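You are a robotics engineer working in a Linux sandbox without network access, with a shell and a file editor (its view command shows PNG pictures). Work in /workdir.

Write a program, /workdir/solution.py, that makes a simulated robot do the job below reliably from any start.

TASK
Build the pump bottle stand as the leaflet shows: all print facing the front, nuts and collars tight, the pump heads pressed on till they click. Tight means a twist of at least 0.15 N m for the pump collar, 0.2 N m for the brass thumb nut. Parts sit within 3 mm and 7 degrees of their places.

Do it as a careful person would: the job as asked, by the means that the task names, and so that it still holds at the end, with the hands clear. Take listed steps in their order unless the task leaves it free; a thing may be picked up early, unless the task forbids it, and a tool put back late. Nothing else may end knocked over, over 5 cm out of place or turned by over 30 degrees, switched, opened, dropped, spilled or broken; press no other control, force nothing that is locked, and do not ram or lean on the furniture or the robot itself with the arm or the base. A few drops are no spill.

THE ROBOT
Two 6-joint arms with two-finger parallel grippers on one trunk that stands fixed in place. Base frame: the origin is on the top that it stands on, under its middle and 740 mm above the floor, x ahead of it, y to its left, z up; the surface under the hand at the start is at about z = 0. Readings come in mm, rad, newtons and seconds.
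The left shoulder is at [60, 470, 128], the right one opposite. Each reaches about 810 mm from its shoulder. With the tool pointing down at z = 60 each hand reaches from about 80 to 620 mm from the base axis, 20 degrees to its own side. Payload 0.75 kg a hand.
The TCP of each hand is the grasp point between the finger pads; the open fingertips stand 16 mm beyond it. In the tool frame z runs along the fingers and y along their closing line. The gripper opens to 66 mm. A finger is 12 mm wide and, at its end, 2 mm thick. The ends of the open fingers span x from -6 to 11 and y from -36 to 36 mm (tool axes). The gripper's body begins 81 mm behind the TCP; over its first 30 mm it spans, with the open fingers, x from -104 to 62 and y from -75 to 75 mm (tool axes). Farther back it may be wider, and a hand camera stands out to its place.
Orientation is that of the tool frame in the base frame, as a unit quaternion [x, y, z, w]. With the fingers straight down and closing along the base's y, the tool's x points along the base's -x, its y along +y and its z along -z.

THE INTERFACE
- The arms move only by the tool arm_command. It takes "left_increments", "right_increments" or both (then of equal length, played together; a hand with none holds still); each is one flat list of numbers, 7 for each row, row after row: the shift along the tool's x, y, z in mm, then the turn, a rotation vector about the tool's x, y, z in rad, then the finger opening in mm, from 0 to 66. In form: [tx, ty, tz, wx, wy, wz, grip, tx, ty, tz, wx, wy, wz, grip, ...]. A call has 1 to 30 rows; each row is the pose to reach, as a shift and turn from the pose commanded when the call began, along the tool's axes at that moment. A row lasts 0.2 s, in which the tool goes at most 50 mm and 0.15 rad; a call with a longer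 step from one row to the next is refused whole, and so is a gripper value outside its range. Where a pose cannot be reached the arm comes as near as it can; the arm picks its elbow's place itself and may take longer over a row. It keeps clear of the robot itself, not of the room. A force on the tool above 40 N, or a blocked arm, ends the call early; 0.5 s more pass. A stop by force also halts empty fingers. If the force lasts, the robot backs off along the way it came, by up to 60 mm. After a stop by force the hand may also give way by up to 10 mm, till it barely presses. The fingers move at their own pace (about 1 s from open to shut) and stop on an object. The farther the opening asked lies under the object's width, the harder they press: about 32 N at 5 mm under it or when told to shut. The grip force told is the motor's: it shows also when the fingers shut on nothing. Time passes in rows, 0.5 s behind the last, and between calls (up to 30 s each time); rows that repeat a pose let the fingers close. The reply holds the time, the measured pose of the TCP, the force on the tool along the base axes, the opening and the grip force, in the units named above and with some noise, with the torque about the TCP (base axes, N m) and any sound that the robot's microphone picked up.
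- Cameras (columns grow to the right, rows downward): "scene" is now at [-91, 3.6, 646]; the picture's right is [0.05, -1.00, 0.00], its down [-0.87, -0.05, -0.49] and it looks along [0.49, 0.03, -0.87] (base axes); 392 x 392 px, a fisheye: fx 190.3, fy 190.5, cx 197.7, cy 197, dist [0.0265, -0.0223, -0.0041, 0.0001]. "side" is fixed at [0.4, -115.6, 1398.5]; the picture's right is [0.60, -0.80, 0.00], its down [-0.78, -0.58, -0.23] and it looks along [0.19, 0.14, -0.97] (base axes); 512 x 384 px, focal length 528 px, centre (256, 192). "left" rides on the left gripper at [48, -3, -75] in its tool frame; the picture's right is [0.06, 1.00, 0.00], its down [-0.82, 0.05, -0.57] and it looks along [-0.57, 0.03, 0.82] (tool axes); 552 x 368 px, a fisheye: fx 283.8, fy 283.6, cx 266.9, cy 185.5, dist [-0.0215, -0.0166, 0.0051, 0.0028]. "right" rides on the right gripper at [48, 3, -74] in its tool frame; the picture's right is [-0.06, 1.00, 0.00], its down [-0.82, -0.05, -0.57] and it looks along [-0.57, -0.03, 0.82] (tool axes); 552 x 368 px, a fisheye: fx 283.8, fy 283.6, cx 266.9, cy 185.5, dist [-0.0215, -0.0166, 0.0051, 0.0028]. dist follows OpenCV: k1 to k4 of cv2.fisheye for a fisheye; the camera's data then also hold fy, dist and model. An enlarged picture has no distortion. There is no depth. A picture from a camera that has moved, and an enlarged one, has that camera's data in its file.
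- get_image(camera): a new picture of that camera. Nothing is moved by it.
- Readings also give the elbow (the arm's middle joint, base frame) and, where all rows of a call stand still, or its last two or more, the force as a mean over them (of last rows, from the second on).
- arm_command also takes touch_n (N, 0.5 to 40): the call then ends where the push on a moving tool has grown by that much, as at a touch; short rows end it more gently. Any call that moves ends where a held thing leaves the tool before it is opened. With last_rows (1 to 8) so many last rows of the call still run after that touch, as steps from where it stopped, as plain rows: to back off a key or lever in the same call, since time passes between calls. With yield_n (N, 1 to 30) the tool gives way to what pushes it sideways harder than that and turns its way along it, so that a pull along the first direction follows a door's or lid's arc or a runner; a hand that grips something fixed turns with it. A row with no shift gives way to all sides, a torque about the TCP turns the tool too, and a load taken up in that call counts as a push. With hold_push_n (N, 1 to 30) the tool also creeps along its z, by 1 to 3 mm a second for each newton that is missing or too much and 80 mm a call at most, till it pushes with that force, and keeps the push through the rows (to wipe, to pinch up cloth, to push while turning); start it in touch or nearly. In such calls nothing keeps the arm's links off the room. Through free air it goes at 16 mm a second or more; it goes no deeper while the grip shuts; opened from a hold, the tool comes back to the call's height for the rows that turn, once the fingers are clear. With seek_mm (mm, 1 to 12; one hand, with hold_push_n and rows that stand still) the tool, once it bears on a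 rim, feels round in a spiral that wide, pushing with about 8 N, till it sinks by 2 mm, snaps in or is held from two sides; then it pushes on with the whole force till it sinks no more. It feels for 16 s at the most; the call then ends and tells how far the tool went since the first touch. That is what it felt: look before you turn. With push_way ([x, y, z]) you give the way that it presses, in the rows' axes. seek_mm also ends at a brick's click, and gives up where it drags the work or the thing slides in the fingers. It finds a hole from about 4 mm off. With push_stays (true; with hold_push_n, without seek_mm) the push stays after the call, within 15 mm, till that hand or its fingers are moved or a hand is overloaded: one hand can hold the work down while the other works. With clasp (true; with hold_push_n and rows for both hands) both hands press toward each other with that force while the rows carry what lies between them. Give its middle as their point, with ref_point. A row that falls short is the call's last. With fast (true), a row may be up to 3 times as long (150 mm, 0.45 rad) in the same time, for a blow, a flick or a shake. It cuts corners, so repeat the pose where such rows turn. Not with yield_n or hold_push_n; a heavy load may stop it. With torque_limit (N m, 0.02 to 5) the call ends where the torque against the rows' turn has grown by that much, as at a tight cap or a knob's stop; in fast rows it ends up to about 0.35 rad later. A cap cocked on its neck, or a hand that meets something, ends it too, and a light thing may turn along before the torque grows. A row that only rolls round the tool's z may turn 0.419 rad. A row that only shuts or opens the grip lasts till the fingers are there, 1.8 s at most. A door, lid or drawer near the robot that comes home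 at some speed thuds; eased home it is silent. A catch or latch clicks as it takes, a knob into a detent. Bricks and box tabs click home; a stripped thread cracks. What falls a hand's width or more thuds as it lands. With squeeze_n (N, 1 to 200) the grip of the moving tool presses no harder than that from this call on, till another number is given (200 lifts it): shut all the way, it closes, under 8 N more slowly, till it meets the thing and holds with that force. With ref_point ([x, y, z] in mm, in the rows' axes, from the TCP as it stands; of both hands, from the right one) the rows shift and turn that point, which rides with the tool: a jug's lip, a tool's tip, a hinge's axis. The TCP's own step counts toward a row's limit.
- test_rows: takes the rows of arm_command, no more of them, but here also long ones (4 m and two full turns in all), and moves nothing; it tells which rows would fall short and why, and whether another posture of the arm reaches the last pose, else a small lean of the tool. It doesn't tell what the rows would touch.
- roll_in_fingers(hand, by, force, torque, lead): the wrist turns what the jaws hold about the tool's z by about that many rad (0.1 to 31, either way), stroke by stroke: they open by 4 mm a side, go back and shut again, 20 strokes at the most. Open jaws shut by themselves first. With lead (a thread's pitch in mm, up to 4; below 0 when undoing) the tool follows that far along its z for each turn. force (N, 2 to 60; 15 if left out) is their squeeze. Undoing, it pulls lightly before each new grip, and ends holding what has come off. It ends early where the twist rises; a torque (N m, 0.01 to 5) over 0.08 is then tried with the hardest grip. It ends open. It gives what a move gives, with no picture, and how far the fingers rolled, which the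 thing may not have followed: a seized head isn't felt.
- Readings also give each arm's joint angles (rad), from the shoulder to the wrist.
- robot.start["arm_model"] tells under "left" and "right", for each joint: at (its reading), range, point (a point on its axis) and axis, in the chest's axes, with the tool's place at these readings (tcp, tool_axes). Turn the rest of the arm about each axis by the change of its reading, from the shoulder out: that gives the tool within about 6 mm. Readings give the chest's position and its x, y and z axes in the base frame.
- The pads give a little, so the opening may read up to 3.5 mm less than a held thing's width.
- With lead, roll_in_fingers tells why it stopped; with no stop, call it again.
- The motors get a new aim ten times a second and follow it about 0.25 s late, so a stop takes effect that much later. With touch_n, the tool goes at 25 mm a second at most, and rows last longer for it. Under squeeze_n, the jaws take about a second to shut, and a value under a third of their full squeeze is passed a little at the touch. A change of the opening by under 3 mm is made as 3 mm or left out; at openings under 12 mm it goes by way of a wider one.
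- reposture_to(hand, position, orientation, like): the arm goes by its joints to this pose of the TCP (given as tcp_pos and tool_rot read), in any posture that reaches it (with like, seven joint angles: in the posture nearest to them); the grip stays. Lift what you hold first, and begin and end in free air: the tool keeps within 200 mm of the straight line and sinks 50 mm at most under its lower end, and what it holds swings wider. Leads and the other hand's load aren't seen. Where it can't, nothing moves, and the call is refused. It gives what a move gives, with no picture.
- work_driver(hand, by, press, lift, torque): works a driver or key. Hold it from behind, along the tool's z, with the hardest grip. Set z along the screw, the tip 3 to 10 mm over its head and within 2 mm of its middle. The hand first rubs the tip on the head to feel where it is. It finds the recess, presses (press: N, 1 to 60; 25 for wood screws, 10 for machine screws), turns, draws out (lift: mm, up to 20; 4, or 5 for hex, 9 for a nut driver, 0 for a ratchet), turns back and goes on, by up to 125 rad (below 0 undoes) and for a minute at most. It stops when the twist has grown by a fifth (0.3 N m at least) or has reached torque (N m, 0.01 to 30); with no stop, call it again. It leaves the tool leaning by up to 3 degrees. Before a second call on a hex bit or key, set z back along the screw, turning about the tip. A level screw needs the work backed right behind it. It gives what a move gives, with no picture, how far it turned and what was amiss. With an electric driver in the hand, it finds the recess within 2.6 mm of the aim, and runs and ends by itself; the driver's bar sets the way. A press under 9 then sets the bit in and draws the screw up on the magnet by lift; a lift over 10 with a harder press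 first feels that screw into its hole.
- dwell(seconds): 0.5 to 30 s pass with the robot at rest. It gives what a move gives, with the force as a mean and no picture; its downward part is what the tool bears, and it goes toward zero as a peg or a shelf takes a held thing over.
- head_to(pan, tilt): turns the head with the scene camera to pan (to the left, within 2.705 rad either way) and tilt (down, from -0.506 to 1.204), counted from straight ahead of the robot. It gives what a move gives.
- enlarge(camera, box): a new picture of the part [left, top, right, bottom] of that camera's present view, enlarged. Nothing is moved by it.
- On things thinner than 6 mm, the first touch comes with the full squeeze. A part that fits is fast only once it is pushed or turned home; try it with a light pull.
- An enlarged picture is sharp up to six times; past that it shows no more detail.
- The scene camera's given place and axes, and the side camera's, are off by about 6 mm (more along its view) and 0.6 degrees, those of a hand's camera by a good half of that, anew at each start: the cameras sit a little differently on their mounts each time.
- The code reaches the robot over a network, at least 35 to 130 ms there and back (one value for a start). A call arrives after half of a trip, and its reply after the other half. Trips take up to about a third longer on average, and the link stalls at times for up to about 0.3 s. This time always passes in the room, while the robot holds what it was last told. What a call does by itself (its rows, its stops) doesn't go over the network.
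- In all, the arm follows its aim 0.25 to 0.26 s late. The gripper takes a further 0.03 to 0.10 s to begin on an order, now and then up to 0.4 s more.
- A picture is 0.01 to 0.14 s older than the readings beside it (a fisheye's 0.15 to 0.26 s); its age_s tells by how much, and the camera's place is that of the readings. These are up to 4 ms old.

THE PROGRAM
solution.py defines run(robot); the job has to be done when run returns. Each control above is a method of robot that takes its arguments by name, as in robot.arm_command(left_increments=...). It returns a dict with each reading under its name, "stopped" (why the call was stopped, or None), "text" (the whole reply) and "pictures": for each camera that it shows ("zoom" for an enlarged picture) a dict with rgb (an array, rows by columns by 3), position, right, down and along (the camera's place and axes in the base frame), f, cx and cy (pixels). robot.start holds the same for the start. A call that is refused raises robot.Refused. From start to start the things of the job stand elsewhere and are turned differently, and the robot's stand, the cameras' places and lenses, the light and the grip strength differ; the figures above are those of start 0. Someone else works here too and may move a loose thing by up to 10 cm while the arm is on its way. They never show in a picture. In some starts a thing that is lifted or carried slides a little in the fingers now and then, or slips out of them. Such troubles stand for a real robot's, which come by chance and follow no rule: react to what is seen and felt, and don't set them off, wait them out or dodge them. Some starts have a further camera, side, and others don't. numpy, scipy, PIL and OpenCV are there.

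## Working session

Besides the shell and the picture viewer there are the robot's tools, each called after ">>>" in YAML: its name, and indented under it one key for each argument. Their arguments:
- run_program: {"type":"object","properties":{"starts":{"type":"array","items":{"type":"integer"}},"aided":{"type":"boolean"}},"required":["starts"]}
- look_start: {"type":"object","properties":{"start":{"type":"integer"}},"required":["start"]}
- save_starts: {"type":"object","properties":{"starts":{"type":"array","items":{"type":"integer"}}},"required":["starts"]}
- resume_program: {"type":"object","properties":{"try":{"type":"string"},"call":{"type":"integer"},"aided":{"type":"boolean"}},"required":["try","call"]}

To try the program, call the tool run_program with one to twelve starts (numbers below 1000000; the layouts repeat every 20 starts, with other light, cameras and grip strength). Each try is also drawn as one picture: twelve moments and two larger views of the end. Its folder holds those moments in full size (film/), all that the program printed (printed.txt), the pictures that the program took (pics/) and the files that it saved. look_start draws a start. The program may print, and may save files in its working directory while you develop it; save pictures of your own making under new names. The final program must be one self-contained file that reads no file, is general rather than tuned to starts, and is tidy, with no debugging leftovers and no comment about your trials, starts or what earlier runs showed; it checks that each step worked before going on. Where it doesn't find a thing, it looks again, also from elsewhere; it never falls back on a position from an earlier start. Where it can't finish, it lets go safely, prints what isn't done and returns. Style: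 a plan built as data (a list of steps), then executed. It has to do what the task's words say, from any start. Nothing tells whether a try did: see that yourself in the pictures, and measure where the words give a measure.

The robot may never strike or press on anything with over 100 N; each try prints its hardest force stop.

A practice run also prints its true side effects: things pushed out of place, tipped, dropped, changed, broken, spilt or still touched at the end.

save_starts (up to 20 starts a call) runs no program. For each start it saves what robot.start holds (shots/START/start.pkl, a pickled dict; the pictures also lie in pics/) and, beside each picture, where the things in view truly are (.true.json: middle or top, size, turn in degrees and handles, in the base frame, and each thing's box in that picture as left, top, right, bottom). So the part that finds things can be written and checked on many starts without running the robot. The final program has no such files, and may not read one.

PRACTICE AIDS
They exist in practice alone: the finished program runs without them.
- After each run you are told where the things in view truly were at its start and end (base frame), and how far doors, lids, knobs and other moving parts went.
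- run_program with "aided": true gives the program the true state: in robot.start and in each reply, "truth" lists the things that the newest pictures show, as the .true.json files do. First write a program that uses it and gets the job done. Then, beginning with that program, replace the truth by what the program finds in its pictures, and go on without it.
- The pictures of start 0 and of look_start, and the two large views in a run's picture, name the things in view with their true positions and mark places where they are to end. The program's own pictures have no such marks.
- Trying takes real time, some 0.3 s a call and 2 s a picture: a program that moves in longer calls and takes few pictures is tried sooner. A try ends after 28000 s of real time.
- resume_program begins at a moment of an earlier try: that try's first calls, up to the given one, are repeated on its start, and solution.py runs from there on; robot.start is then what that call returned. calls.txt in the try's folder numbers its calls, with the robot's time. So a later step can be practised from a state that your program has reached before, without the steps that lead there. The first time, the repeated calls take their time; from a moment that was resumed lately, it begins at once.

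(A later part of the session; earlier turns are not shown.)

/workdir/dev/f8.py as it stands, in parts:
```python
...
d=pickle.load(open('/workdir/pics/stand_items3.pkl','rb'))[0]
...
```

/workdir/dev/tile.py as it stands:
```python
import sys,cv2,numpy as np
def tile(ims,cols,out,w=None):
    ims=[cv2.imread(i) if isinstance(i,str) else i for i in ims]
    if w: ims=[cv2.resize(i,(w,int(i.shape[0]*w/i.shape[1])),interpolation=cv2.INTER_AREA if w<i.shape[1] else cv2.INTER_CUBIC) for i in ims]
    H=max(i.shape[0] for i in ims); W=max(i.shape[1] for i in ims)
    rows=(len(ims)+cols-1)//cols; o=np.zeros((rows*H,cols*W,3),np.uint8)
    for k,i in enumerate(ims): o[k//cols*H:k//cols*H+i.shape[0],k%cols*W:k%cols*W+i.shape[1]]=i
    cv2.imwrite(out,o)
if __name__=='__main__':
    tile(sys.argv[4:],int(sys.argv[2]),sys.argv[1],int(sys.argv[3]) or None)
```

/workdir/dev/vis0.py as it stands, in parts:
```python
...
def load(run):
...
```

```bash
cd /workdir; ls; ls dev runs; wc -l dev/*.py; cat dev/x0.py dev/kin.py
```

```text
dev
pics
runs
shots
solution.py
start0
dev:
__pycache__
ba.py
f1.py
f2.py
f3.py
f4.py
f5.py
f6.py
f7.py
f8.py
k0.py
kin.py
tile.py
vis0.py
x0.py

runs:
002_start2
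003_start2
004_start2
005_start3
005_start7
006_start14
007_start14
008_start2
009_start2
009_start25
   24 dev/ba.py
   10 dev/f1.py
   16 dev/f2.py
   35 dev/f3.py
   16 dev/f4.py
   26 dev/f5.py
   18 dev/f6.py
   33 dev/f7.py
   32 dev/f8.py
   34 dev/k0.py
   44 dev/kin.py
   10 dev/tile.py
  154 dev/vis0.py
   43 dev/x0.py
  495 total
"""exploration helpers"""
import numpy as np, cv2, pickle, math
from scipy.spatial.transform import Rotation as Rot
def pose(R,p):
    T=np.eye(4); T[:3,:3]=R; T[:3,3]=p; return T
def inv(T): return pose(T[:3,:3].T,-T[:3,:3].T@T[:3,3])
def down(p,yaw=0,pitch=0,roll=0):
    R=Rot.from_euler('z',yaw,degrees=True).as_matrix()@np.diag([-1.,1,-1])@Rot.from_euler('yx',[pitch,roll],degrees=True).as_matrix()
    return pose(R,p)
def read(r,h): return pose(Rot.from_quat(r[h+'_tool_rot']).as_matrix(),r[h+'_tcp_pos'])
def proj(p,X):
    d=np.array(X,float)-p['position']; c=np.array([d@p['right'],d@p['down'],d@p['along']])
    if 'dist' not in p: return np.array([p['cx']+p['f']*c[0]/c[2],p['cy']+p['f']*c[1]/c[2]])
    r=np.hypot(c[0],c[1]); th=np.arctan2(r,c[2]); k=p['dist']
    th=th*(1+k[0]*th**2+k[1]*th**4+k[2]*th**6+k[3]*th**8)
    return np.array([p['cx']+p['f']*th*c[0]/r,p['cy']+p['fy']*th*c[1]/r])
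class X:
    def __init__(s,robot):
        s.robot=robot; s.r=robot.start; s.cmd={h:read(s.r,h) for h in('left','right')}; s.g={'left':66,'right':66}; s.log=[]; s.pic=dict(s.r['pictures'])
        s.log.append(('start',{},s.r))
    def call(s,name,tag=None,**k):
        r=getattr(s.robot,name)(**k)
        if 'left_tcp_pos' in r: s.r=r
        s.pic.update(r.get('pictures',{}))
        s.log.append((name,dict(k,tag=tag,cmd={h:c.copy() for h,c in s.cmd.items()}),r)); return r
    def rows(s,h,T,g=None,v=30,w=0.12,hold=1):
        if g is not None: s.g[h]=g
        D=inv(s.cmd[h])@T; rv=Rot.from_matrix(D[:3,:3]).as_rotvec(); t=D[:3,3]
        n=max(1,math.ceil(np.linalg.norm(t)/v),math.ceil(np.linalg.norm(rv)/w)); n=min(n,30-hold)
        out=[]
        for k in list(range(1,n+1))+[n]*hold: out+=list(t*k/n)+list(rv*k/n)+[s.g[h]]
        return [float(x) for x in out]
    def go(s,h,T,g=None,v=30,w=0.12,hold=1,**k):
        rows=s.rows(h,T,g,v,w,hold); s.cmd[h]=T
        r=s.call('arm_command',**{h+'_increments':rows},**k)
        if r['stopped']: print('STOP',r['stopped'])
        return r
    def snap(s,h,tag=None): return s.call('get_image',tag=tag,camera=h)['pictures'][h]
    def zoom(s,h,c,half,tag=None,hy=None):
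        hy=hy or half*2/3
        return s.call('enlarge',tag=tag,camera=h,box=[int(c[0]-half),int(c[1]-hy),int(c[0]+half),int(c[1]+hy)])['pictures']['zoom']
    def save(s): pickle.dump(s.log,open('log.pkl','wb'))
def save(n,p): cv2.imwrite(n+'.png',p['rgb'][:,:,::-1])
from vis0 import *
AX=np.array([[0,0,1],[0,1,0],[0,1,0],[0,0,1],[0,1,0],[0,0,1.]])
def chain(side):
    sg=1 if side=='left' else -1; o=np.array([60,470.*sg,128])
    pts=o+np.array([[0,0,0],[0,0,0],[59.55,0,300],[59.55,0,500],[59.55,0,600],[59.55,0,704.7]])
    ax=AX.copy(); ax[[0,3,5]]*=np.array([-sg,-sg,-sg])[:,None]
    return pts,ax,pose(np.eye(3),o+[59.55,0,799.7])
def fk(side,q):
    pts,ax,M=chain(side); T=np.eye(4); W=[]; Ts=[]
    for p,a,t in zip(pts,ax,q):
        w=T[:3,:3]@a; W.append(np.r_[np.cross(app(T,p),w),w])
        R=Rot.from_rotvec(a*t).as_matrix(); T=T@pose(R,p-R@p); Ts.append(T)
    return T@M,np.array(W).T,Ts
def ik(side,T,q=None):
    sg=1 if side=='left' else -1
    d=T[:3,3]-199.7*T[:3,2]-[60,470*sg,128]; az=np.arctan2(d[1],d[0]); r=np.hypot(d[0],d[1]); L1=np.hypot(59.55,300); D=np.hypot(r,d[2])
    lean=np.arctan2(r,d[2]); a=np.arccos((L1*L1+D*D-300**2)/(2*L1*D)); b=np.arccos((300**2+D*D-L1*L1)/(600*D))
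    q2=lean-a-np.arctan2(59.55,300); fore=lean+b
    e=(Rot.from_euler('ZY',[az,fore]).inv()*Rot.from_matrix(T[:3,:3])).as_euler('ZYZ')
    return np.array([-sg*az,q2,fore-q2,-sg*e[0],e[1],-sg*e[2]])
def q6(r,h): return np.delete(r[h+'_joint angles'],2)
def mount(side):
    sg=1 if side=='left' else -1
    u,_,vt=np.linalg.svd(np.array([[.0597*sg,.9982,0],[-.8166,.0489*sg,-.5751],[-.5741,.0343*sg,.8181]]).T)
    return pose(u@vt,[48.3,-2.9*sg,-75.2])
from x0 import X,down
class XJ(X):
    def __init__(s,robot):
        X.__init__(s,robot); s.qc={h:ik(h,s.cmd[h],q6(s.r,h)) for h in s.cmd}
    def path(s,h,qs,g=None,**k):
        if g is not None: s.g[h]=g
        rows=[]; B=inv(s.cmd[h])
        for q in qs: rows+=list(log(B@fk(h,q)[0]))+[s.g[h]]
        s.qc[h]=np.array(qs[-1]); s.cmd[h]=fk(h,qs[-1])[0]
        r=s.call('arm_command',**{h+'_increments':[float(v) for v in rows]},**k)
        if r['stopped'] or 'near as' in r['text']: print('STOP',r['stopped'],r['text'][-500:])
        return r
    def goq(s,h,q,g=None,hold=1,v=30,**k):
        q0=s.qc[h]; n=max(1,math.ceil(np.linalg.norm(fk(h,q)[0][:3,3]-s.cmd[h][:3,3])/v),math.ceil(abs(q-q0).sum()/.14)); n=min(n,30-hold)
        return s.path(h,[q0+(q-q0)*i/n for i in list(range(1,n+1))+[n]*hold],g,**k)
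    def goT(s,h,T,g=None,hold=1,**k):
        q=s.qc[h].copy()
        q=ik(h,T,q); q[5]=(q[5]+np.pi)%(2*np.pi)-np.pi
        return s.goq(h,q,g,hold,**k)
```

```bash
cd /workdir; cat dev/vis0.py; cat solution.py
```

```text
import numpy as np, cv2, pickle, math
from scipy.spatial.transform import Rotation as Rot
from x0 import pose,inv,read
X_,Y_,Z_=np.eye(3)
def unit(v): return v/np.maximum(np.linalg.norm(v,axis=-1,keepdims=True),1e-12)
def twist(x): return pose(Rot.from_rotvec(x[3:]).as_matrix(),x[:3])
def log(T): return np.r_[T[:3,3],Rot.from_matrix(T[:3,:3]).as_rotvec()]
def flat(x,y,z,yaw): return pose(Rot.from_euler('z',yaw).as_matrix(),[x,y,z])
def app(T,P): return P@T[:3,:3].T+T[:3,3]
GAMMA=2.2
class View:
    def __init__(s,p):
        s.rgb=p['rgb']; s.f=np.array([p['f'],p.get('fy',p['f'])]); s.c=np.array([p['cx'],p['cy']])-0.5; s.k=p.get('dist')
        u,_,vt=np.linalg.svd(np.array([p['right'],p['down'],p['along']]).T); s.T=pose(u@vt,p['position'])
        s.lin=((s.rgb/255.)**GAMMA).astype(np.float32); s.size=np.array(s.rgb.shape[1::-1])
    def project(s,P):
        if s.k is None: return s.c+s.f*P[...,:2]/np.maximum(P[...,2:],1e-3)
        r=np.maximum(np.linalg.norm(P[...,:2],axis=-1,keepdims=True),1e-9); t=np.arctan2(r,P[...,2:]); t2=np.minimum(t,1.4)**2; k=s.k
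        return s.c+s.f*P[...,:2]/r*t*(1+t2*(k[0]+t2*(k[1]+t2*(k[2]+t2*k[3]))))
    def ray(s,uv):
        m=(np.asarray(uv,float)-s.c)/s.f
        if s.k is None: return unit(np.concatenate([m,np.ones_like(m[...,:1])],-1))
        d=np.maximum(np.linalg.norm(m,axis=-1,keepdims=True),1e-9); t=d.copy(); k=s.k
        for _ in range(8): t2=t*t; t=d/(1+t2*(k[0]+t2*(k[1]+t2*(k[2]+t2*k[3]))))
        return np.concatenate([m/d*np.sin(t),np.cos(t)],-1)
    def inside(s,uv,m=3):
        ok=np.all((uv>m)&(uv<s.size-1-m),-1)
        if s.k is not None: ok&=np.linalg.norm((uv-s.c)/s.f,axis=-1)<(1.0 if s.size[0]>400 else 1.0)
        return ok
    def edges(s,uv,n,R,K=3):
        st=np.arange(-R-1.5,R+1.51,0.5); a=np.arange(-1.5,1.6,1.0); t=n[:,::-1]*[1,-1]
        G=(uv[:,None,None]+st[None,:,None,None]*n[:,None,None]+a[None,None,:,None]*t[:,None,None]).astype(np.float32).reshape(len(uv),-1,2)
        pr=cv2.remap(s.lin,G[...,0],G[...,1],cv2.INTER_LINEAR,borderMode=cv2.BORDER_REPLICATE).reshape(len(uv),len(st),len(a),3).mean(2)
        g=pr[:,4:]-pr[:,:-4]+pr[:,3:-1]-pr[:,1:-3]; lev=(pr[:,4:]+pr[:,:-4])/2; st=st[2:-2]
        wc=1/(pr.mean(1,keepdims=True)*.5+pr.mean((1,2),keepdims=True)[...]*.5+0.01)
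        mag=np.linalg.norm(g*wc,axis=2); rel=np.linalg.norm(g/(lev+0.015),axis=2)/3
        pk=(mag[:,1:-1]>=mag[:,:-2])&(mag[:,1:-1]>mag[:,2:])
        off=0.5*(mag[:,:-2]-mag[:,2:])/np.minimum(mag[:,:-2]-2*mag[:,1:-1]+mag[:,2:],-1e-9)
        pos=st[1:-1]+0.5*np.clip(off,-1,1)
        return pos,rel[:,1:-1]*pk,np.sign(g.sum(2))[:,1:-1]
class Shape:
    def __init__(s,step=4): s.rows=[]; s.boxes=[]; s.cyls=[]; s.step=step; s.tags=[]
    def add(s,P,T,n1,n2,r,tone,crease,tag):
        n=len(P); b=lambda v,k:np.broadcast_to(np.asarray(v,float),(n,k))
        s.rows.append(np.hstack([P,b(T,3),b(n1,3),b(n2,3),b(r,1),b(tone,1),b(crease,1)])); s.tags+= [tag]*n
    def line(s,a,b,n1,n2,r=0,tone=0,crease=0,tag='',n=None):
        a,b=np.array(a,float),np.array(b,float); n=n or max(1,round(np.linalg.norm(b-a)/s.step))
        s.add(a+(b-a)*((np.arange(n)+.5)/n)[:,None],unit(b-a),n1,n2,r,tone,crease,tag)
    def ring(s,c,R,n1,n2,r=0,tone=0,crease=0,tag='',n=None):
        n=n or max(16,round(2*np.pi*R/s.step*1.5)); a=np.arange(n)*2*np.pi/n; e=np.c_[np.cos(a),np.sin(a),0*a]
        s.add(np.array(c)+R*e,np.cross(Z_,e),unit(n1[0]*e+n1[1]*Z_),unit(n2[0]*e+n2[1]*Z_),r,tone,crease,tag)
    def rod(s,x,y,R,z0,z1,tone=0,tag='',n=None):
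        for sg in (1,-1): s.line([x,y,z0],[x,y,z1],[0,0,0],[0,0,sg],R,tone,0,tag,n)
    def done(s):
        s.E=np.vstack(s.rows); s.tags=np.array(s.tags); return s
    def outline(s,eye):
        E=s.E; P,T,n1,n2,r=E[:,:3],E[:,3:6],E[:,6:9],E[:,9:12],E[:,12:13]
        v=eye-P; d=np.linalg.norm(v,axis=1,keepdims=True); v=v/d; n=unit(np.cross(T,v))
        rod=~n1.any(1); s1=(n1*v).sum(1); s2=(n2*v).sum(1)
        sil=(s1>0)!=(s2>0); both=(s1>0.03)&(s2>0.03)&(E[:,14]>0)
        sg=np.where(rod,n2[:,2],np.sign((n*np.where(sil[:,None],n1+n2,n2-n1)).sum(1))); n=n*sg[:,None]
        vp=unit(v-T*(T*v).sum(1,keepdims=True)); k=np.clip(r/np.linalg.norm(np.cross(T,eye-P),axis=1,keepdims=True),0,.9)
        Q=P+r*np.where((sil|rod)[:,None],n*np.sqrt(1-k*k)+vp*k,unit(n1+n2+1e-9))
        return Q,T,n,sil|rod|both,np.where(sil|rod,E[:,13],0)
    def hides(s,eye,P,eps=0.35):
        d=P-eye; hid=np.zeros(len(P),bool); top=1-0.8/np.linalg.norm(d,axis=1)
        with np.errstate(all='ignore'):
            for lo,hi in s.boxes:
                a=(np.array(lo)+eps-eye)/d; b=(np.array(hi)-eps-eye)/d
                t0=np.minimum(a,b).max(1); t1=np.maximum(a,b).min(1); hid|=(t0<t1)&(t0<top)&(t1>0)
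            for x,y,R,z0,z1 in s.cyls:
                o=eye[:2]-[x,y]; A=(d[:,:2]**2).sum(1); B=d[:,:2]@o; D=np.sqrt(B*B-A*(o@o-(R-eps)**2))
                a=(z0+eps-eye[2])/d[:,2]; b=(z1-eps-eye[2])/d[:,2]
                t0=np.maximum((-B-D)/A,np.minimum(a,b)); t1=np.minimum((-B+D)/A,np.maximum(a,b)); hid|=(t0<t1)&(t0<top)&(t1>0)
        return hid
    def rim(s,x,y,z,a,b,r=0,tone=0,crease=0,tag='',up=1,inward=False,cut=0,n=(None,None)):
        k=-1 if inward else 1
        for sg in (1,-1):
            s.line([x-a+cut,y+sg*b,z],[x+a-cut,y+sg*b,z],up*Z_,k*sg*Y_,r,tone,crease,tag,n[0])
            s.line([x+sg*a,y-b+cut,z],[x+sg*a,y+b-cut,z],up*Z_,k*sg*X_,r,tone,crease,tag,n[1])
STAND=dict(a=130,b=48,zp=6,pitch=62,py=0,po=26,pi=23,pz=18,sy=-37,sa=27,sb=5.5,sz=14,px=117,pr=5,pzs=106,pzt=124,ptr=2.0,pty=0)
def stand(d):
    s=Shape(); n=(40,14)
    s.rim(0,0,d['zp']-.5,d['a']-.5,d['b']-.5,r=.5,tag='plate',n=n,cut=2)
    s.rim(0,0,.5,d['a']-.5,d['b']-.5,r=.5,up=-1,tag='foot',n=n,cut=2)
    s.boxes.append(([-d['a'],-d['b'],0],[d['a'],d['b'],d['zp']]))
    for x in (-d['pitch'],0,d['pitch']):
        for y,a,b,z,t,tag,n in ((d['py'],d['po'],d['po'],d['pz'],d['po']-d['pi'],'pocket',(10,10)),(d['sy'],d['sa'],d['sb'],d['sz'],3,'slot',(10,2))):
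            s.rim(x,y,z,a,b,tone=-1,tag=tag,n=n,cut=2)
            for sg in (1,-1):
                s.boxes.append(([x-a,y+sg*(b-t/2)-t/2,d['zp']],[x+a,y+sg*(b-t/2)+t/2,z-1]))
                s.boxes.append(([x+sg*(a-t/2)-t/2,y-b,d['zp']],[x+sg*(a-t/2)+t/2,y+b,z-1]))
        s.rim(x,d['py'],d['pz']-d.get('ch',2),d['pi'],d['pi'],tone=-1,inward=True,tag='inner',n=(10,10),cut=3)
    for x in (-d['px'],d['px']):
        s.rod(x,d['pty'],d['pr'],20,d['pzs']-3,tag='post',n=16); s.cyls+=[(x,d['pty'],d['pr'],0,d['pzs']),(x,d['pty'],2.9,0,d['pzt']-1.5)]
        s.rod(x,d['pty'],2.85,d['pzs']+3,d['pzt']-3,tag='stud',n=4)
        s.ring([x,d['pty'],d['pzt']],d['ptr'],(0,1),(1,1),crease=1,tag='tip')
    return s.done()
def finger_mask(view,uv):
    """pixels on or near the dark fingers"""
    if not hasattr(view,'fm'):
        g=cv2.GaussianBlur(view.rgb.max(2),(0,0),1); m=(g<60).astype(np.uint8)
        m=cv2.morphologyEx(m,cv2.MORPH_OPEN,np.ones((11,11),np.uint8)); m[:105]=0
        k,lab=cv2.connectedComponents(m); keep=np.unique(np.r_[lab[-1],lab[200:,8],lab[200:,-8]]); m=np.isin(lab,keep[keep>0]).astype(np.uint8)
        view.fm=cv2.dilate(m,np.ones((13,13),np.uint8))>0 if view.k is not None else m>1
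    i=np.clip(np.round(uv).astype(int),0,view.size-1); return view.fm[i[:,1],i[:,0]]
def samples(view,shape,CO,mask=True):
    """CO: object in camera"""
    eye=inv(CO)[:3,3]; Q,T,n,ok,tone=shape.outline(eye); Pc=app(CO,Q); uv=view.project(Pc)
    ok=ok&view.inside(uv)&(Pc[:,2]>1); i=np.flatnonzero(ok); i=i[~shape.hides(eye,Q[i])]
    if mask: i=i[~finger_mask(view,uv[i])]
    t=unit(view.project(app(CO,Q[i]+.1*T[i]))-uv[i]); m=t[:,::-1]*[1,-1]
    m*=np.sign((m*(view.project(app(CO,Q[i]+.1*n[i]))-uv[i])).sum(1))[:,None]
    return i,Q[i],uv[i],m,tone[i]
def strength(rel,sg,tone): 
    return np.clip((rel-0.06)/0.3,0,1)*((tone[:,None]==0)|(sg*tone[:,None]<0))
def assoc(pos,st,shift,sig):
    d=pos-shift[:,None]; w=st*np.exp(-.5*(d/sig)**2); W=w.sum(1); return (w*d).sum(1)/np.maximum(W,1e-9),W/(W+0.25)
def coarse(view,shape,CO,R=30,mask=True):
    i,Q,uv,m,tone=samples(view,shape,CO,mask); pos,rel,sg=view.edges(uv,m,R*1.5); st=strength(rel,sg,tone)
    st=cv2.GaussianBlur(st,(15,1),3); g=np.arange(-R,R+1,1.5); S=np.stack(np.meshgrid(g,g),-1).reshape(-1,2); best=(-1,)
    c=uv.mean(0); rot=((uv-c)[:,::-1]*[-1,1]*m).sum(1)
    for a in np.arange(-.09,.091,.015):
        k=np.clip(np.round((S@m.T+a*rot)*2+st.shape[1]//2).astype(int),0,st.shape[1]-1); sc=st[np.arange(len(uv)),k].mean(1)
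        if sc.max()>best[0]: best=(sc.max(),S[sc.argmax()],a)
    uv2=uv+best[1]+best[2]*(uv-c)[:,::-1]*[-1,1]; r,_=Rot.align_vectors(view.ray(uv2),view.ray(uv))
    return pose(r.as_matrix(),[0,0,0])@CO
def jac(view,Pc,m):
    J=np.stack([(m*(view.project(Pc+e*.01)-view.project(Pc))).sum(1)/.01 for e in np.eye(3)],1)
    return np.hstack([J,np.cross(Pc,J)])
def fit(view,shape,CO,sched=((8,4),(6,2.5),(4,1.5),(3,1),(3,.7)),prior=(15,.1),mask=True):
    CO0=CO; L=np.diag([prior[0]**-2]*3+[prior[1]**-2]*3)
    for R,sig in sched:
        i,Q,uv,m,tone=samples(view,shape,CO,mask)
        if len(i)<10: return CO,None,None
        pos,rel,sg=view.edges(uv,m,R); st=strength(rel,sg,tone); J=jac(view,app(CO,Q),m)
        for it in range(5):
            sh=(m*(view.project(app(CO,Q))-uv)).sum(1); d,w=assoc(pos,st,sh,sig)
            H=J.T@(J*w[:,None])/sig**2; CO=twist(np.linalg.solve(H+L,J.T@(w*d)/sig**2-L@log(CO@inv(CO0))))@CO
    return CO,H,(i,Q,uv,m,d,w)
def draw(view,shape,CO,res=None,sc=2,mask=True,gain=1,im=None):
    if im is None: im=cv2.resize(cv2.convertScaleAbs(view.rgb[:,:,::-1],alpha=gain),None,fx=sc,fy=sc,interpolation=cv2.INTER_CUBIC)
    i,Q,uv,m,tone=samples(view,shape,CO,mask); w=np.ones(len(uv))
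    if res is not None: uv,w=res[2],res[5]
    for p,k in zip(uv,w): cv2.circle(im,tuple(np.round(((p+.5)*sc-.5)*16).astype(int)),16,(0,255,0) if k>.4 else (0,0,255),-1,cv2.LINE_AA,4)
    return im
def load(run):
    L=pickle.load(open(f'/workdir/runs/{run}/log.pkl','rb')); out=[]; last=None; tr=None
    for idx,(n,k,r) in enumerate(L):
        if 'left_tcp_pos' in r: last=r
        for t in r.get('truth',[]):
            if t['name']=='bottle stand': tr=t
        if n in('get_image','enlarge'): out.append(dict(idx=idx,hand=k['camera'],tag=k['tag'],pic=list(r['pictures'].values())[0],r=last,truth=tr,zoom=n=='enlarge'))
    return out
import sys; sys.path.insert(0,'/workdir/dev')
from kin import *
np.set_printoptions(precision=1,suppress=True,linewidth=190)
def run(robot):
    x=XJ(robot); rng=np.random.default_rng(0)
    D=np.array([3.2,20,6.5,4,6,3.5])/1000
    try:
        for h,sg in(('left',1),('right',-1)):
            T=down([280,350*sg,280]); r=x.call('reposture_to',hand=h,position=[280,350*sg,280],orientation=[0,1,0,0]); x.cmd[h]=T; x.qc[h]=ik(h,T); print(r[h+'_tcp_pos'],r[h+'_joint angles'],r['time_s'])
        for h,sg in(('left',1),('right',-1)):
          T0=down([250,30*sg,200]); x.goT(h,T0); q0=x.qc[h].copy()
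          for name,amps in dict(none=[0]*2,p2a=np.linspace(2,.6,14)*np.tile([1,-1],7),p2b=np.linspace(3.5,1,14)*np.tile([1,-1],7),
                 p4a=np.linspace(1.5,.7,16)*np.tile([1,1,-1,-1],4),p4b=np.linspace(2.2,.7,24)*np.tile([1,1,-1,-1],6)).items():
            E=[];P=[]
            for k in range(10):
                q=q0+rng.normal(size=6)*[.015,.04,.025,.015,.015,.015]; q1=x.qc[h]
                r=x.path(h,[(q+q1)/2,q]+[q+D*a*[1,1,-1,1,-1,1] for a in amps]+[q,q],tag=name)
                E.append(ik(h,read(r,h))-q); P.append(read(r,h)[:3,3]-x.cmd[h][:3,3])
            print(h,name,'mean',np.mean(E,0)*1e3,'sd',np.std(E,0)*1e3,'pos',np.mean(P,0),np.std(P,0).round(2).tolist())
          x.goT(h,down([280,350*sg,280]))
    finally: x.save()
```

View /workdir/start0/pics/000_scene.png

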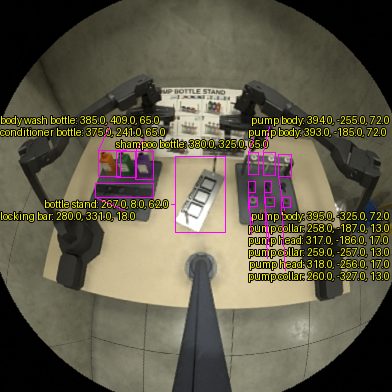

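View /workdir/start0/pics/000_side.png

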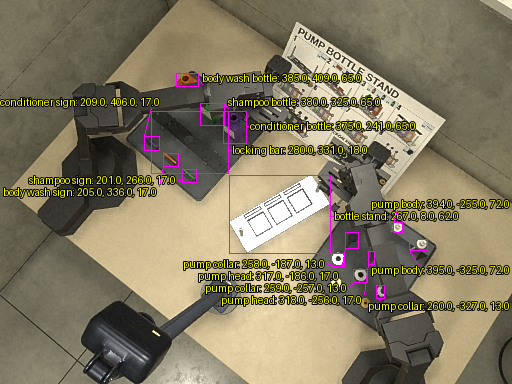

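```bash
cd /workdir; ls runs/004_start2 | head -80; ls pics; python3 -c "
import json;d=json.load(open('shots/0/pics/000_scene.true.json'));
for t in (d if isinstance(d,list) else d.get('things',d)): print(t)"; cat dev/f8.py | head -40
```

```text
a0.png
a1.png
a10.png
a11.png
a2.png
a3.png
a4.png
a5.png
a6.png
a7.png
a8.png
a9.png
b0.png
b1.png
b2.png
b3.png
b4.png
b5.png
b6.png
bar_end.png
bar_mid.png
bar_side.png
body_obl.png
body_side.png
body_side2.png
body_top.png
bot_side.png
bot_top.png
calls.txt
col_side.png
col_top.png
film
film.png
head_top.png
log.pkl
nut_side.png
nut_top.png
pics
post_side.png
post_top.png
printed.txt
sign_end.png
sign_side.png
sign_top.png
slot_end.png
slot_side.png
slot_top.png
solution.py
all_right.png
all_scene.png
kin_items.pkl
leaf.png
stand_items.pkl
stand_items2.pkl
stand_items3.pkl
t.png
t2.png
things.png
{'name': 'bottle stand', 'centre': [267.0, 8.0, 62.0], 'size': [260.0, 96.0, 124.0], 'yaw': 158.0, 'tilt': 0, 'foot_top_z': [0.0, 124.0], 'box': [175, 156, 225, 232]}
{'name': 'shampoo bottle', 'centre': [380.0, 325.0, 65.0], 'size': [44.0, 44.0, 122.0], 'yaw': -93.0, 'tilt': 0, 'foot_top_z': [4.0, 126.0], 'box': [116, 151, 136, 177]}
{'name': 'shampoo sign', 'centre': [201.0, 266.0, 17.0], 'size': [46.0, 4.0, 26.0], 'yaw': -93.0, 'tilt': 0, 'foot_top_z': [4.0, 30.0]}
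{'name': 'pump body', 'centre': [393.0, -185.0, 72.0], 'size': [24.0, 24.0, 132.0], 'yaw': -89.0, 'tilt': 0, 'foot_top_z': [6.0, 138.0], 'box': [248, 152, 258, 174]}
{'name': 'conditioner bottle', 'centre': [375.0, 241.0, 65.0], 'size': [44.0, 44.0, 122.0], 'yaw': -93.0, 'tilt': 0, 'foot_top_z': [4.0, 126.0], 'box': [135, 151, 153, 179]}
{'name': 'conditioner sign', 'centre': [209.0, 406.0, 17.0], 'size': [46.0, 4.0, 26.0], 'yaw': -93.0, 'tilt': 0, 'foot_top_z': [4.0, 30.0]}
{'name': 'pump body', 'centre': [394.0, -255.0, 72.0], 'size': [24.0, 24.0, 132.0], 'yaw': -89.0, 'tilt': 0, 'foot_top_z': [6.0, 138.0], 'box': [263, 152, 275, 175]}
{'name': 'body wash bottle', 'centre': [385.0, 409.0, 65.0], 'size': [44.0, 44.0, 122.0], 'yaw': -93.0, 'tilt': 0, 'foot_top_z': [4.0, 126.0], 'box': [98, 150, 120, 176]}
{'name': 'body wash sign', 'centre': [205.0, 336.0, 17.0], 'size': [46.0, 4.0, 26.0], 'yaw': -93.0, 'tilt': 0, 'foot_top_z': [4.0, 30.0]}
{'name': 'pump body', 'centre': [395.0, -325.0, 72.0], 'size': [24.0, 24.0, 132.0], 'yaw': -89.0, 'tilt': 0, 'foot_top_z': [6.0, 138.0], 'box': [278, 154, 291, 176]}
{'name': 'locking bar', 'centre': [280.0, 331.0, 18.0], 'size': [256.0, 38.0, 5.0], 'yaw': -93.0, 'tilt': 0, 'foot_top_z': [15.0, 20.0], 'box': [95, 183, 153, 197]}
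{'name': 'pump collar', 'centre': [258.0, -187.0, 13.0], 'size': [32.0, 32.0, 17.0], 'yaw': -89.0, 'tilt': 0, 'foot_top_z': [4.0, 21.0], 'box': [248, 197, 257, 206]}
{'name': 'pump head', 'centre': [317.0, -186.0, 17.0], 'size': [25.0, 46.0, 25.0], 'yaw': -89.0, 'tilt': 0, 'foot_top_z': [4.0, 29.0], 'box': [248, 181, 255, 192]}
{'name': 'pump collar', 'centre': [259.0, -257.0, 13.0], 'size': [32.0, 32.0, 17.0], 'yaw': -89.0, 'tilt': 0, 'foot_top_z': [4.0, 21.0], 'box': [265, 197, 274, 206]}
{'name': 'pump head', 'centre': [318.0, -256.0, 17.0], 'size': [25.0, 46.0, 25.0], 'yaw': -89.0, 'tilt': 0, 'foot_top_z': [4.0, 29.0], 'box': [264, 181, 271, 192]}
{'name': 'pump collar', 'centre': [260.0, -327.0, 13.0], 'size': [32.0, 32.0, 17.0], 'yaw': -89.0, 'tilt': 0, 'foot_top_z': [4.0, 21.0], 'box': [281, 197, 290, 207]}
from kin import *
np.set_printoptions(precision=1,suppress=True,linewidth=190)
d=pickle.load(open('/workdir/pics/stand_items3.pkl','rb'))[0]
def stand3(d):
    s=Shape(); n=(40,14)
    s.rim(0,0,d['zp'],d['a'],d['b'],tag='plate',n=n,cut=2,crease=1)
    t=stand(d); keep=~np.isin(t.tags,['plate','foot']); s.rows.append(t.E[keep]); s.tags+=list(t.tags[keep]); s.boxes=t.boxes[1:]; s.cyls=t.cyls
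    return s.done()
S=stand3(d); L=pickle.load(open('/workdir/runs/008_start2/log.pkl','rb')); D=load('008_start2'); h='right'
t=D[0]['truth']; O=flat(*t['centre'][:2],0,np.radians(t['yaw'])); v=View(D[0]['pic']); CO=fit(v,S,coarse(v,S,inv(v.T)@O))[0]
E=inv(v.T)@O@inv(CO); prev=None; R={}
for e in D[1:-2]:
    v=View(e['pic']); q=ik(h,v.T@inv(mount(h)),q6(e['r'],h)); qc=ik(h,L[e['idx']][1]['cmd'][h],q)
    if prev is None: CO=fit(v,S,inv(v.T@E)@O,mask=False)[0]; prev=(v.T,CO); q0=qc.copy(); q0[0]-=.008; E=inv(v.T)@O@inv(CO)
    C0=inv(v.T@E)@O; CO,H,res=fit(v,S,C0,mask=False,prior=(3,.02)); j=int(e['tag'][1])
    W=fk(h,q)[1][:,j]; T=inv(v.T); w=T[:3,:3]@W[3:]; tw=-np.r_[T[:3,:3]@W[:3]+np.cross(T[:3,3],w),w]
    x=tw@H@log(CO@inv(C0))/(tw@H@tw)
    R.setdefault(j,[]).append(((qc-q0)[j],(q-q0)[j],x))
for j in R:
    a=np.array(R[j]).T*1000; print('joint',j,'mrad cmd',a[0]); print('      read-cmd',a[1]-a[0]); print('     true-read',a[2])
E=[];last=None
for n,k,r in L:
    if k.get('tag') in('creep','step'):
        h='left' if 'left_increments' in k else 'right'
        qc=ik(h,k['cmd'][h],q6(r,h)); q=ik(h,read(r,h),qc); F,W,_=fk(h,q); f=np.array(r[h+'_wrist_force']); tau=(W[:3].T@f+W[3:].T@np.cross(F[:3,3],f))/1000+W[3:].T@r[h+'_wrist_torque']
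        if n=='dwell': print('creep',r['time_s'],(q-qc)*1000,tau)
        else: E.append(np.r_[h=='left',q-qc,tau,len(k[h+'_increments'])/7])
E=np.array(E); np.set_printoptions(precision=3)
for s in(1,0):
    e=E[E[:,0]==s]
    for j in range(6):
        p=np.polyfit(e[:,1+j],e[:,7+j],1); print(s,j,'Kp',p,'res',np.std(np.polyval(p,e[:,1+j])-e[:,7+j]).round(3),'dev pct',np.percentile(e[:,1+j]*1000,[2,15,30,70,85,98]).round(1))
```

```bash
cd /workdir/runs/004_start2; python3 ../../dev/tile.py /workdir/pics/t.png 4 400 bar_end.png bar_mid.png body_obl.png body_side.png body_top.png bot_side.png bot_top.png col_side.png col_top.png head_top.png nut_side.png nut_top.png post_side.png sign_end.png sign_side.png sign_top.png; cat solution.py
```

```text
import sys; sys.path.insert(0,'/workdir/dev')
from x0 import *
def run(robot):
    x=X(robot)
    def shot(h,name,P,size,full=False):
        p=x.pic[h]; c=proj(p,P); d=np.linalg.norm(np.array(P)-p['position'])
        half=max(46,size/d*284)
        c=np.clip(c,[half,half],[552-half,368-half])
        save(name,x.zoom(h,c,half,tag=name,hy=half))
    def view(h,name,T,g=66):
        x.go(h,T,g=g,hold=3); save(name,x.snap(h,tag=name))
    try:
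        x.go('left',down([300,300,280])); x.go('right',down([300,-330,280]))
        h='right'
        view(h,'a0',down([330,-370,150]))
        view(h,'a1',down([290,-335,75])); shot(h,'nut_top',[250,-335,15],25); shot(h,'col_top',[305,-370,15],30)
        view(h,'a2',down([185,-335,45])); shot(h,'nut_side',[250,-335,12],25); shot(h,'col_side',[305,-300,12],25)
        x.go(h,down([200,-335,120]))
        view(h,'a3',down([360,-335,75])); shot(h,'head_top',[370,-300,20],35); shot(h,'body_side',[440,-300,110],45); shot(h,'body_side2',[440,-370,40],45)
        x.go(h,down([340,-335,190]))
        view(h,'a4',down([450,-370,185])); shot(h,'body_top',[440,-370,125],30)
        view(h,'a5',down([380,-370,160],0,-15)); shot(h,'body_obl',[440,-370,120],30)
        x.go(h,down([340,-335,200]))
        view(h,'a6',down([310,-215,165])); shot(h,'post_top',[300,-214,120],25)
        x.go(h,down([240,-215,165]))
        view(h,'a7',down([215,-215,110])); shot(h,'post_side',[300,-214,115],25)
        x.go(h,down([215,-96,110]))
        view(h,'a8',down([290,-96,55])); shot(h,'slot_top',[272,-94,12],35)
        view(h,'a9',down([200,-96,40])); shot(h,'slot_side',[272,-94,12],35)
        x.go(h,down([215,-96,110]))
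        x.go(h,down([290,-96,180]))
        view(h,'a10',down([290,-96,180],90))
        view(h,'a11',down([275,-110,60],90)); shot(h,'slot_end',[272,-94,12],30)
        x.go(h,down([290,-96,200],90))
        x.go(h,down([290,-330,250],0))
        h='left'
        view(h,'b0',down([310,232,180]))
        view(h,'b1',down([240,223,80])); shot(h,'sign_top',[223,223,20],35); shot(h,'bar_mid',[297,232,20],45)
        view(h,'b2',down([165,215,45])); shot(h,'sign_side',[223,223,17],35); shot(h,'bar_side',[290,160,15],35)
        x.go(h,down([200,223,120]))
        view(h,'b3',down([315,125,70])); shot(h,'bar_end',[311,115,20],25)
        x.go(h,down([300,223,150]))
        view(h,'b4',down([310,240,120])); shot(h,'bot_side',[396,245,105],35)
        x.go(h,down([310,240,180]))
        view(h,'b5',down([400,245,175])); shot(h,'bot_top',[396,245,122],35)
        x.go(h,down([310,240,180]))
        view(h,'b6',down([225,205,70],80)); shot(h,'sign_end',[223,223,17],30)
        x.go(h,down([310,240,220],0))
    finally: x.save()
```

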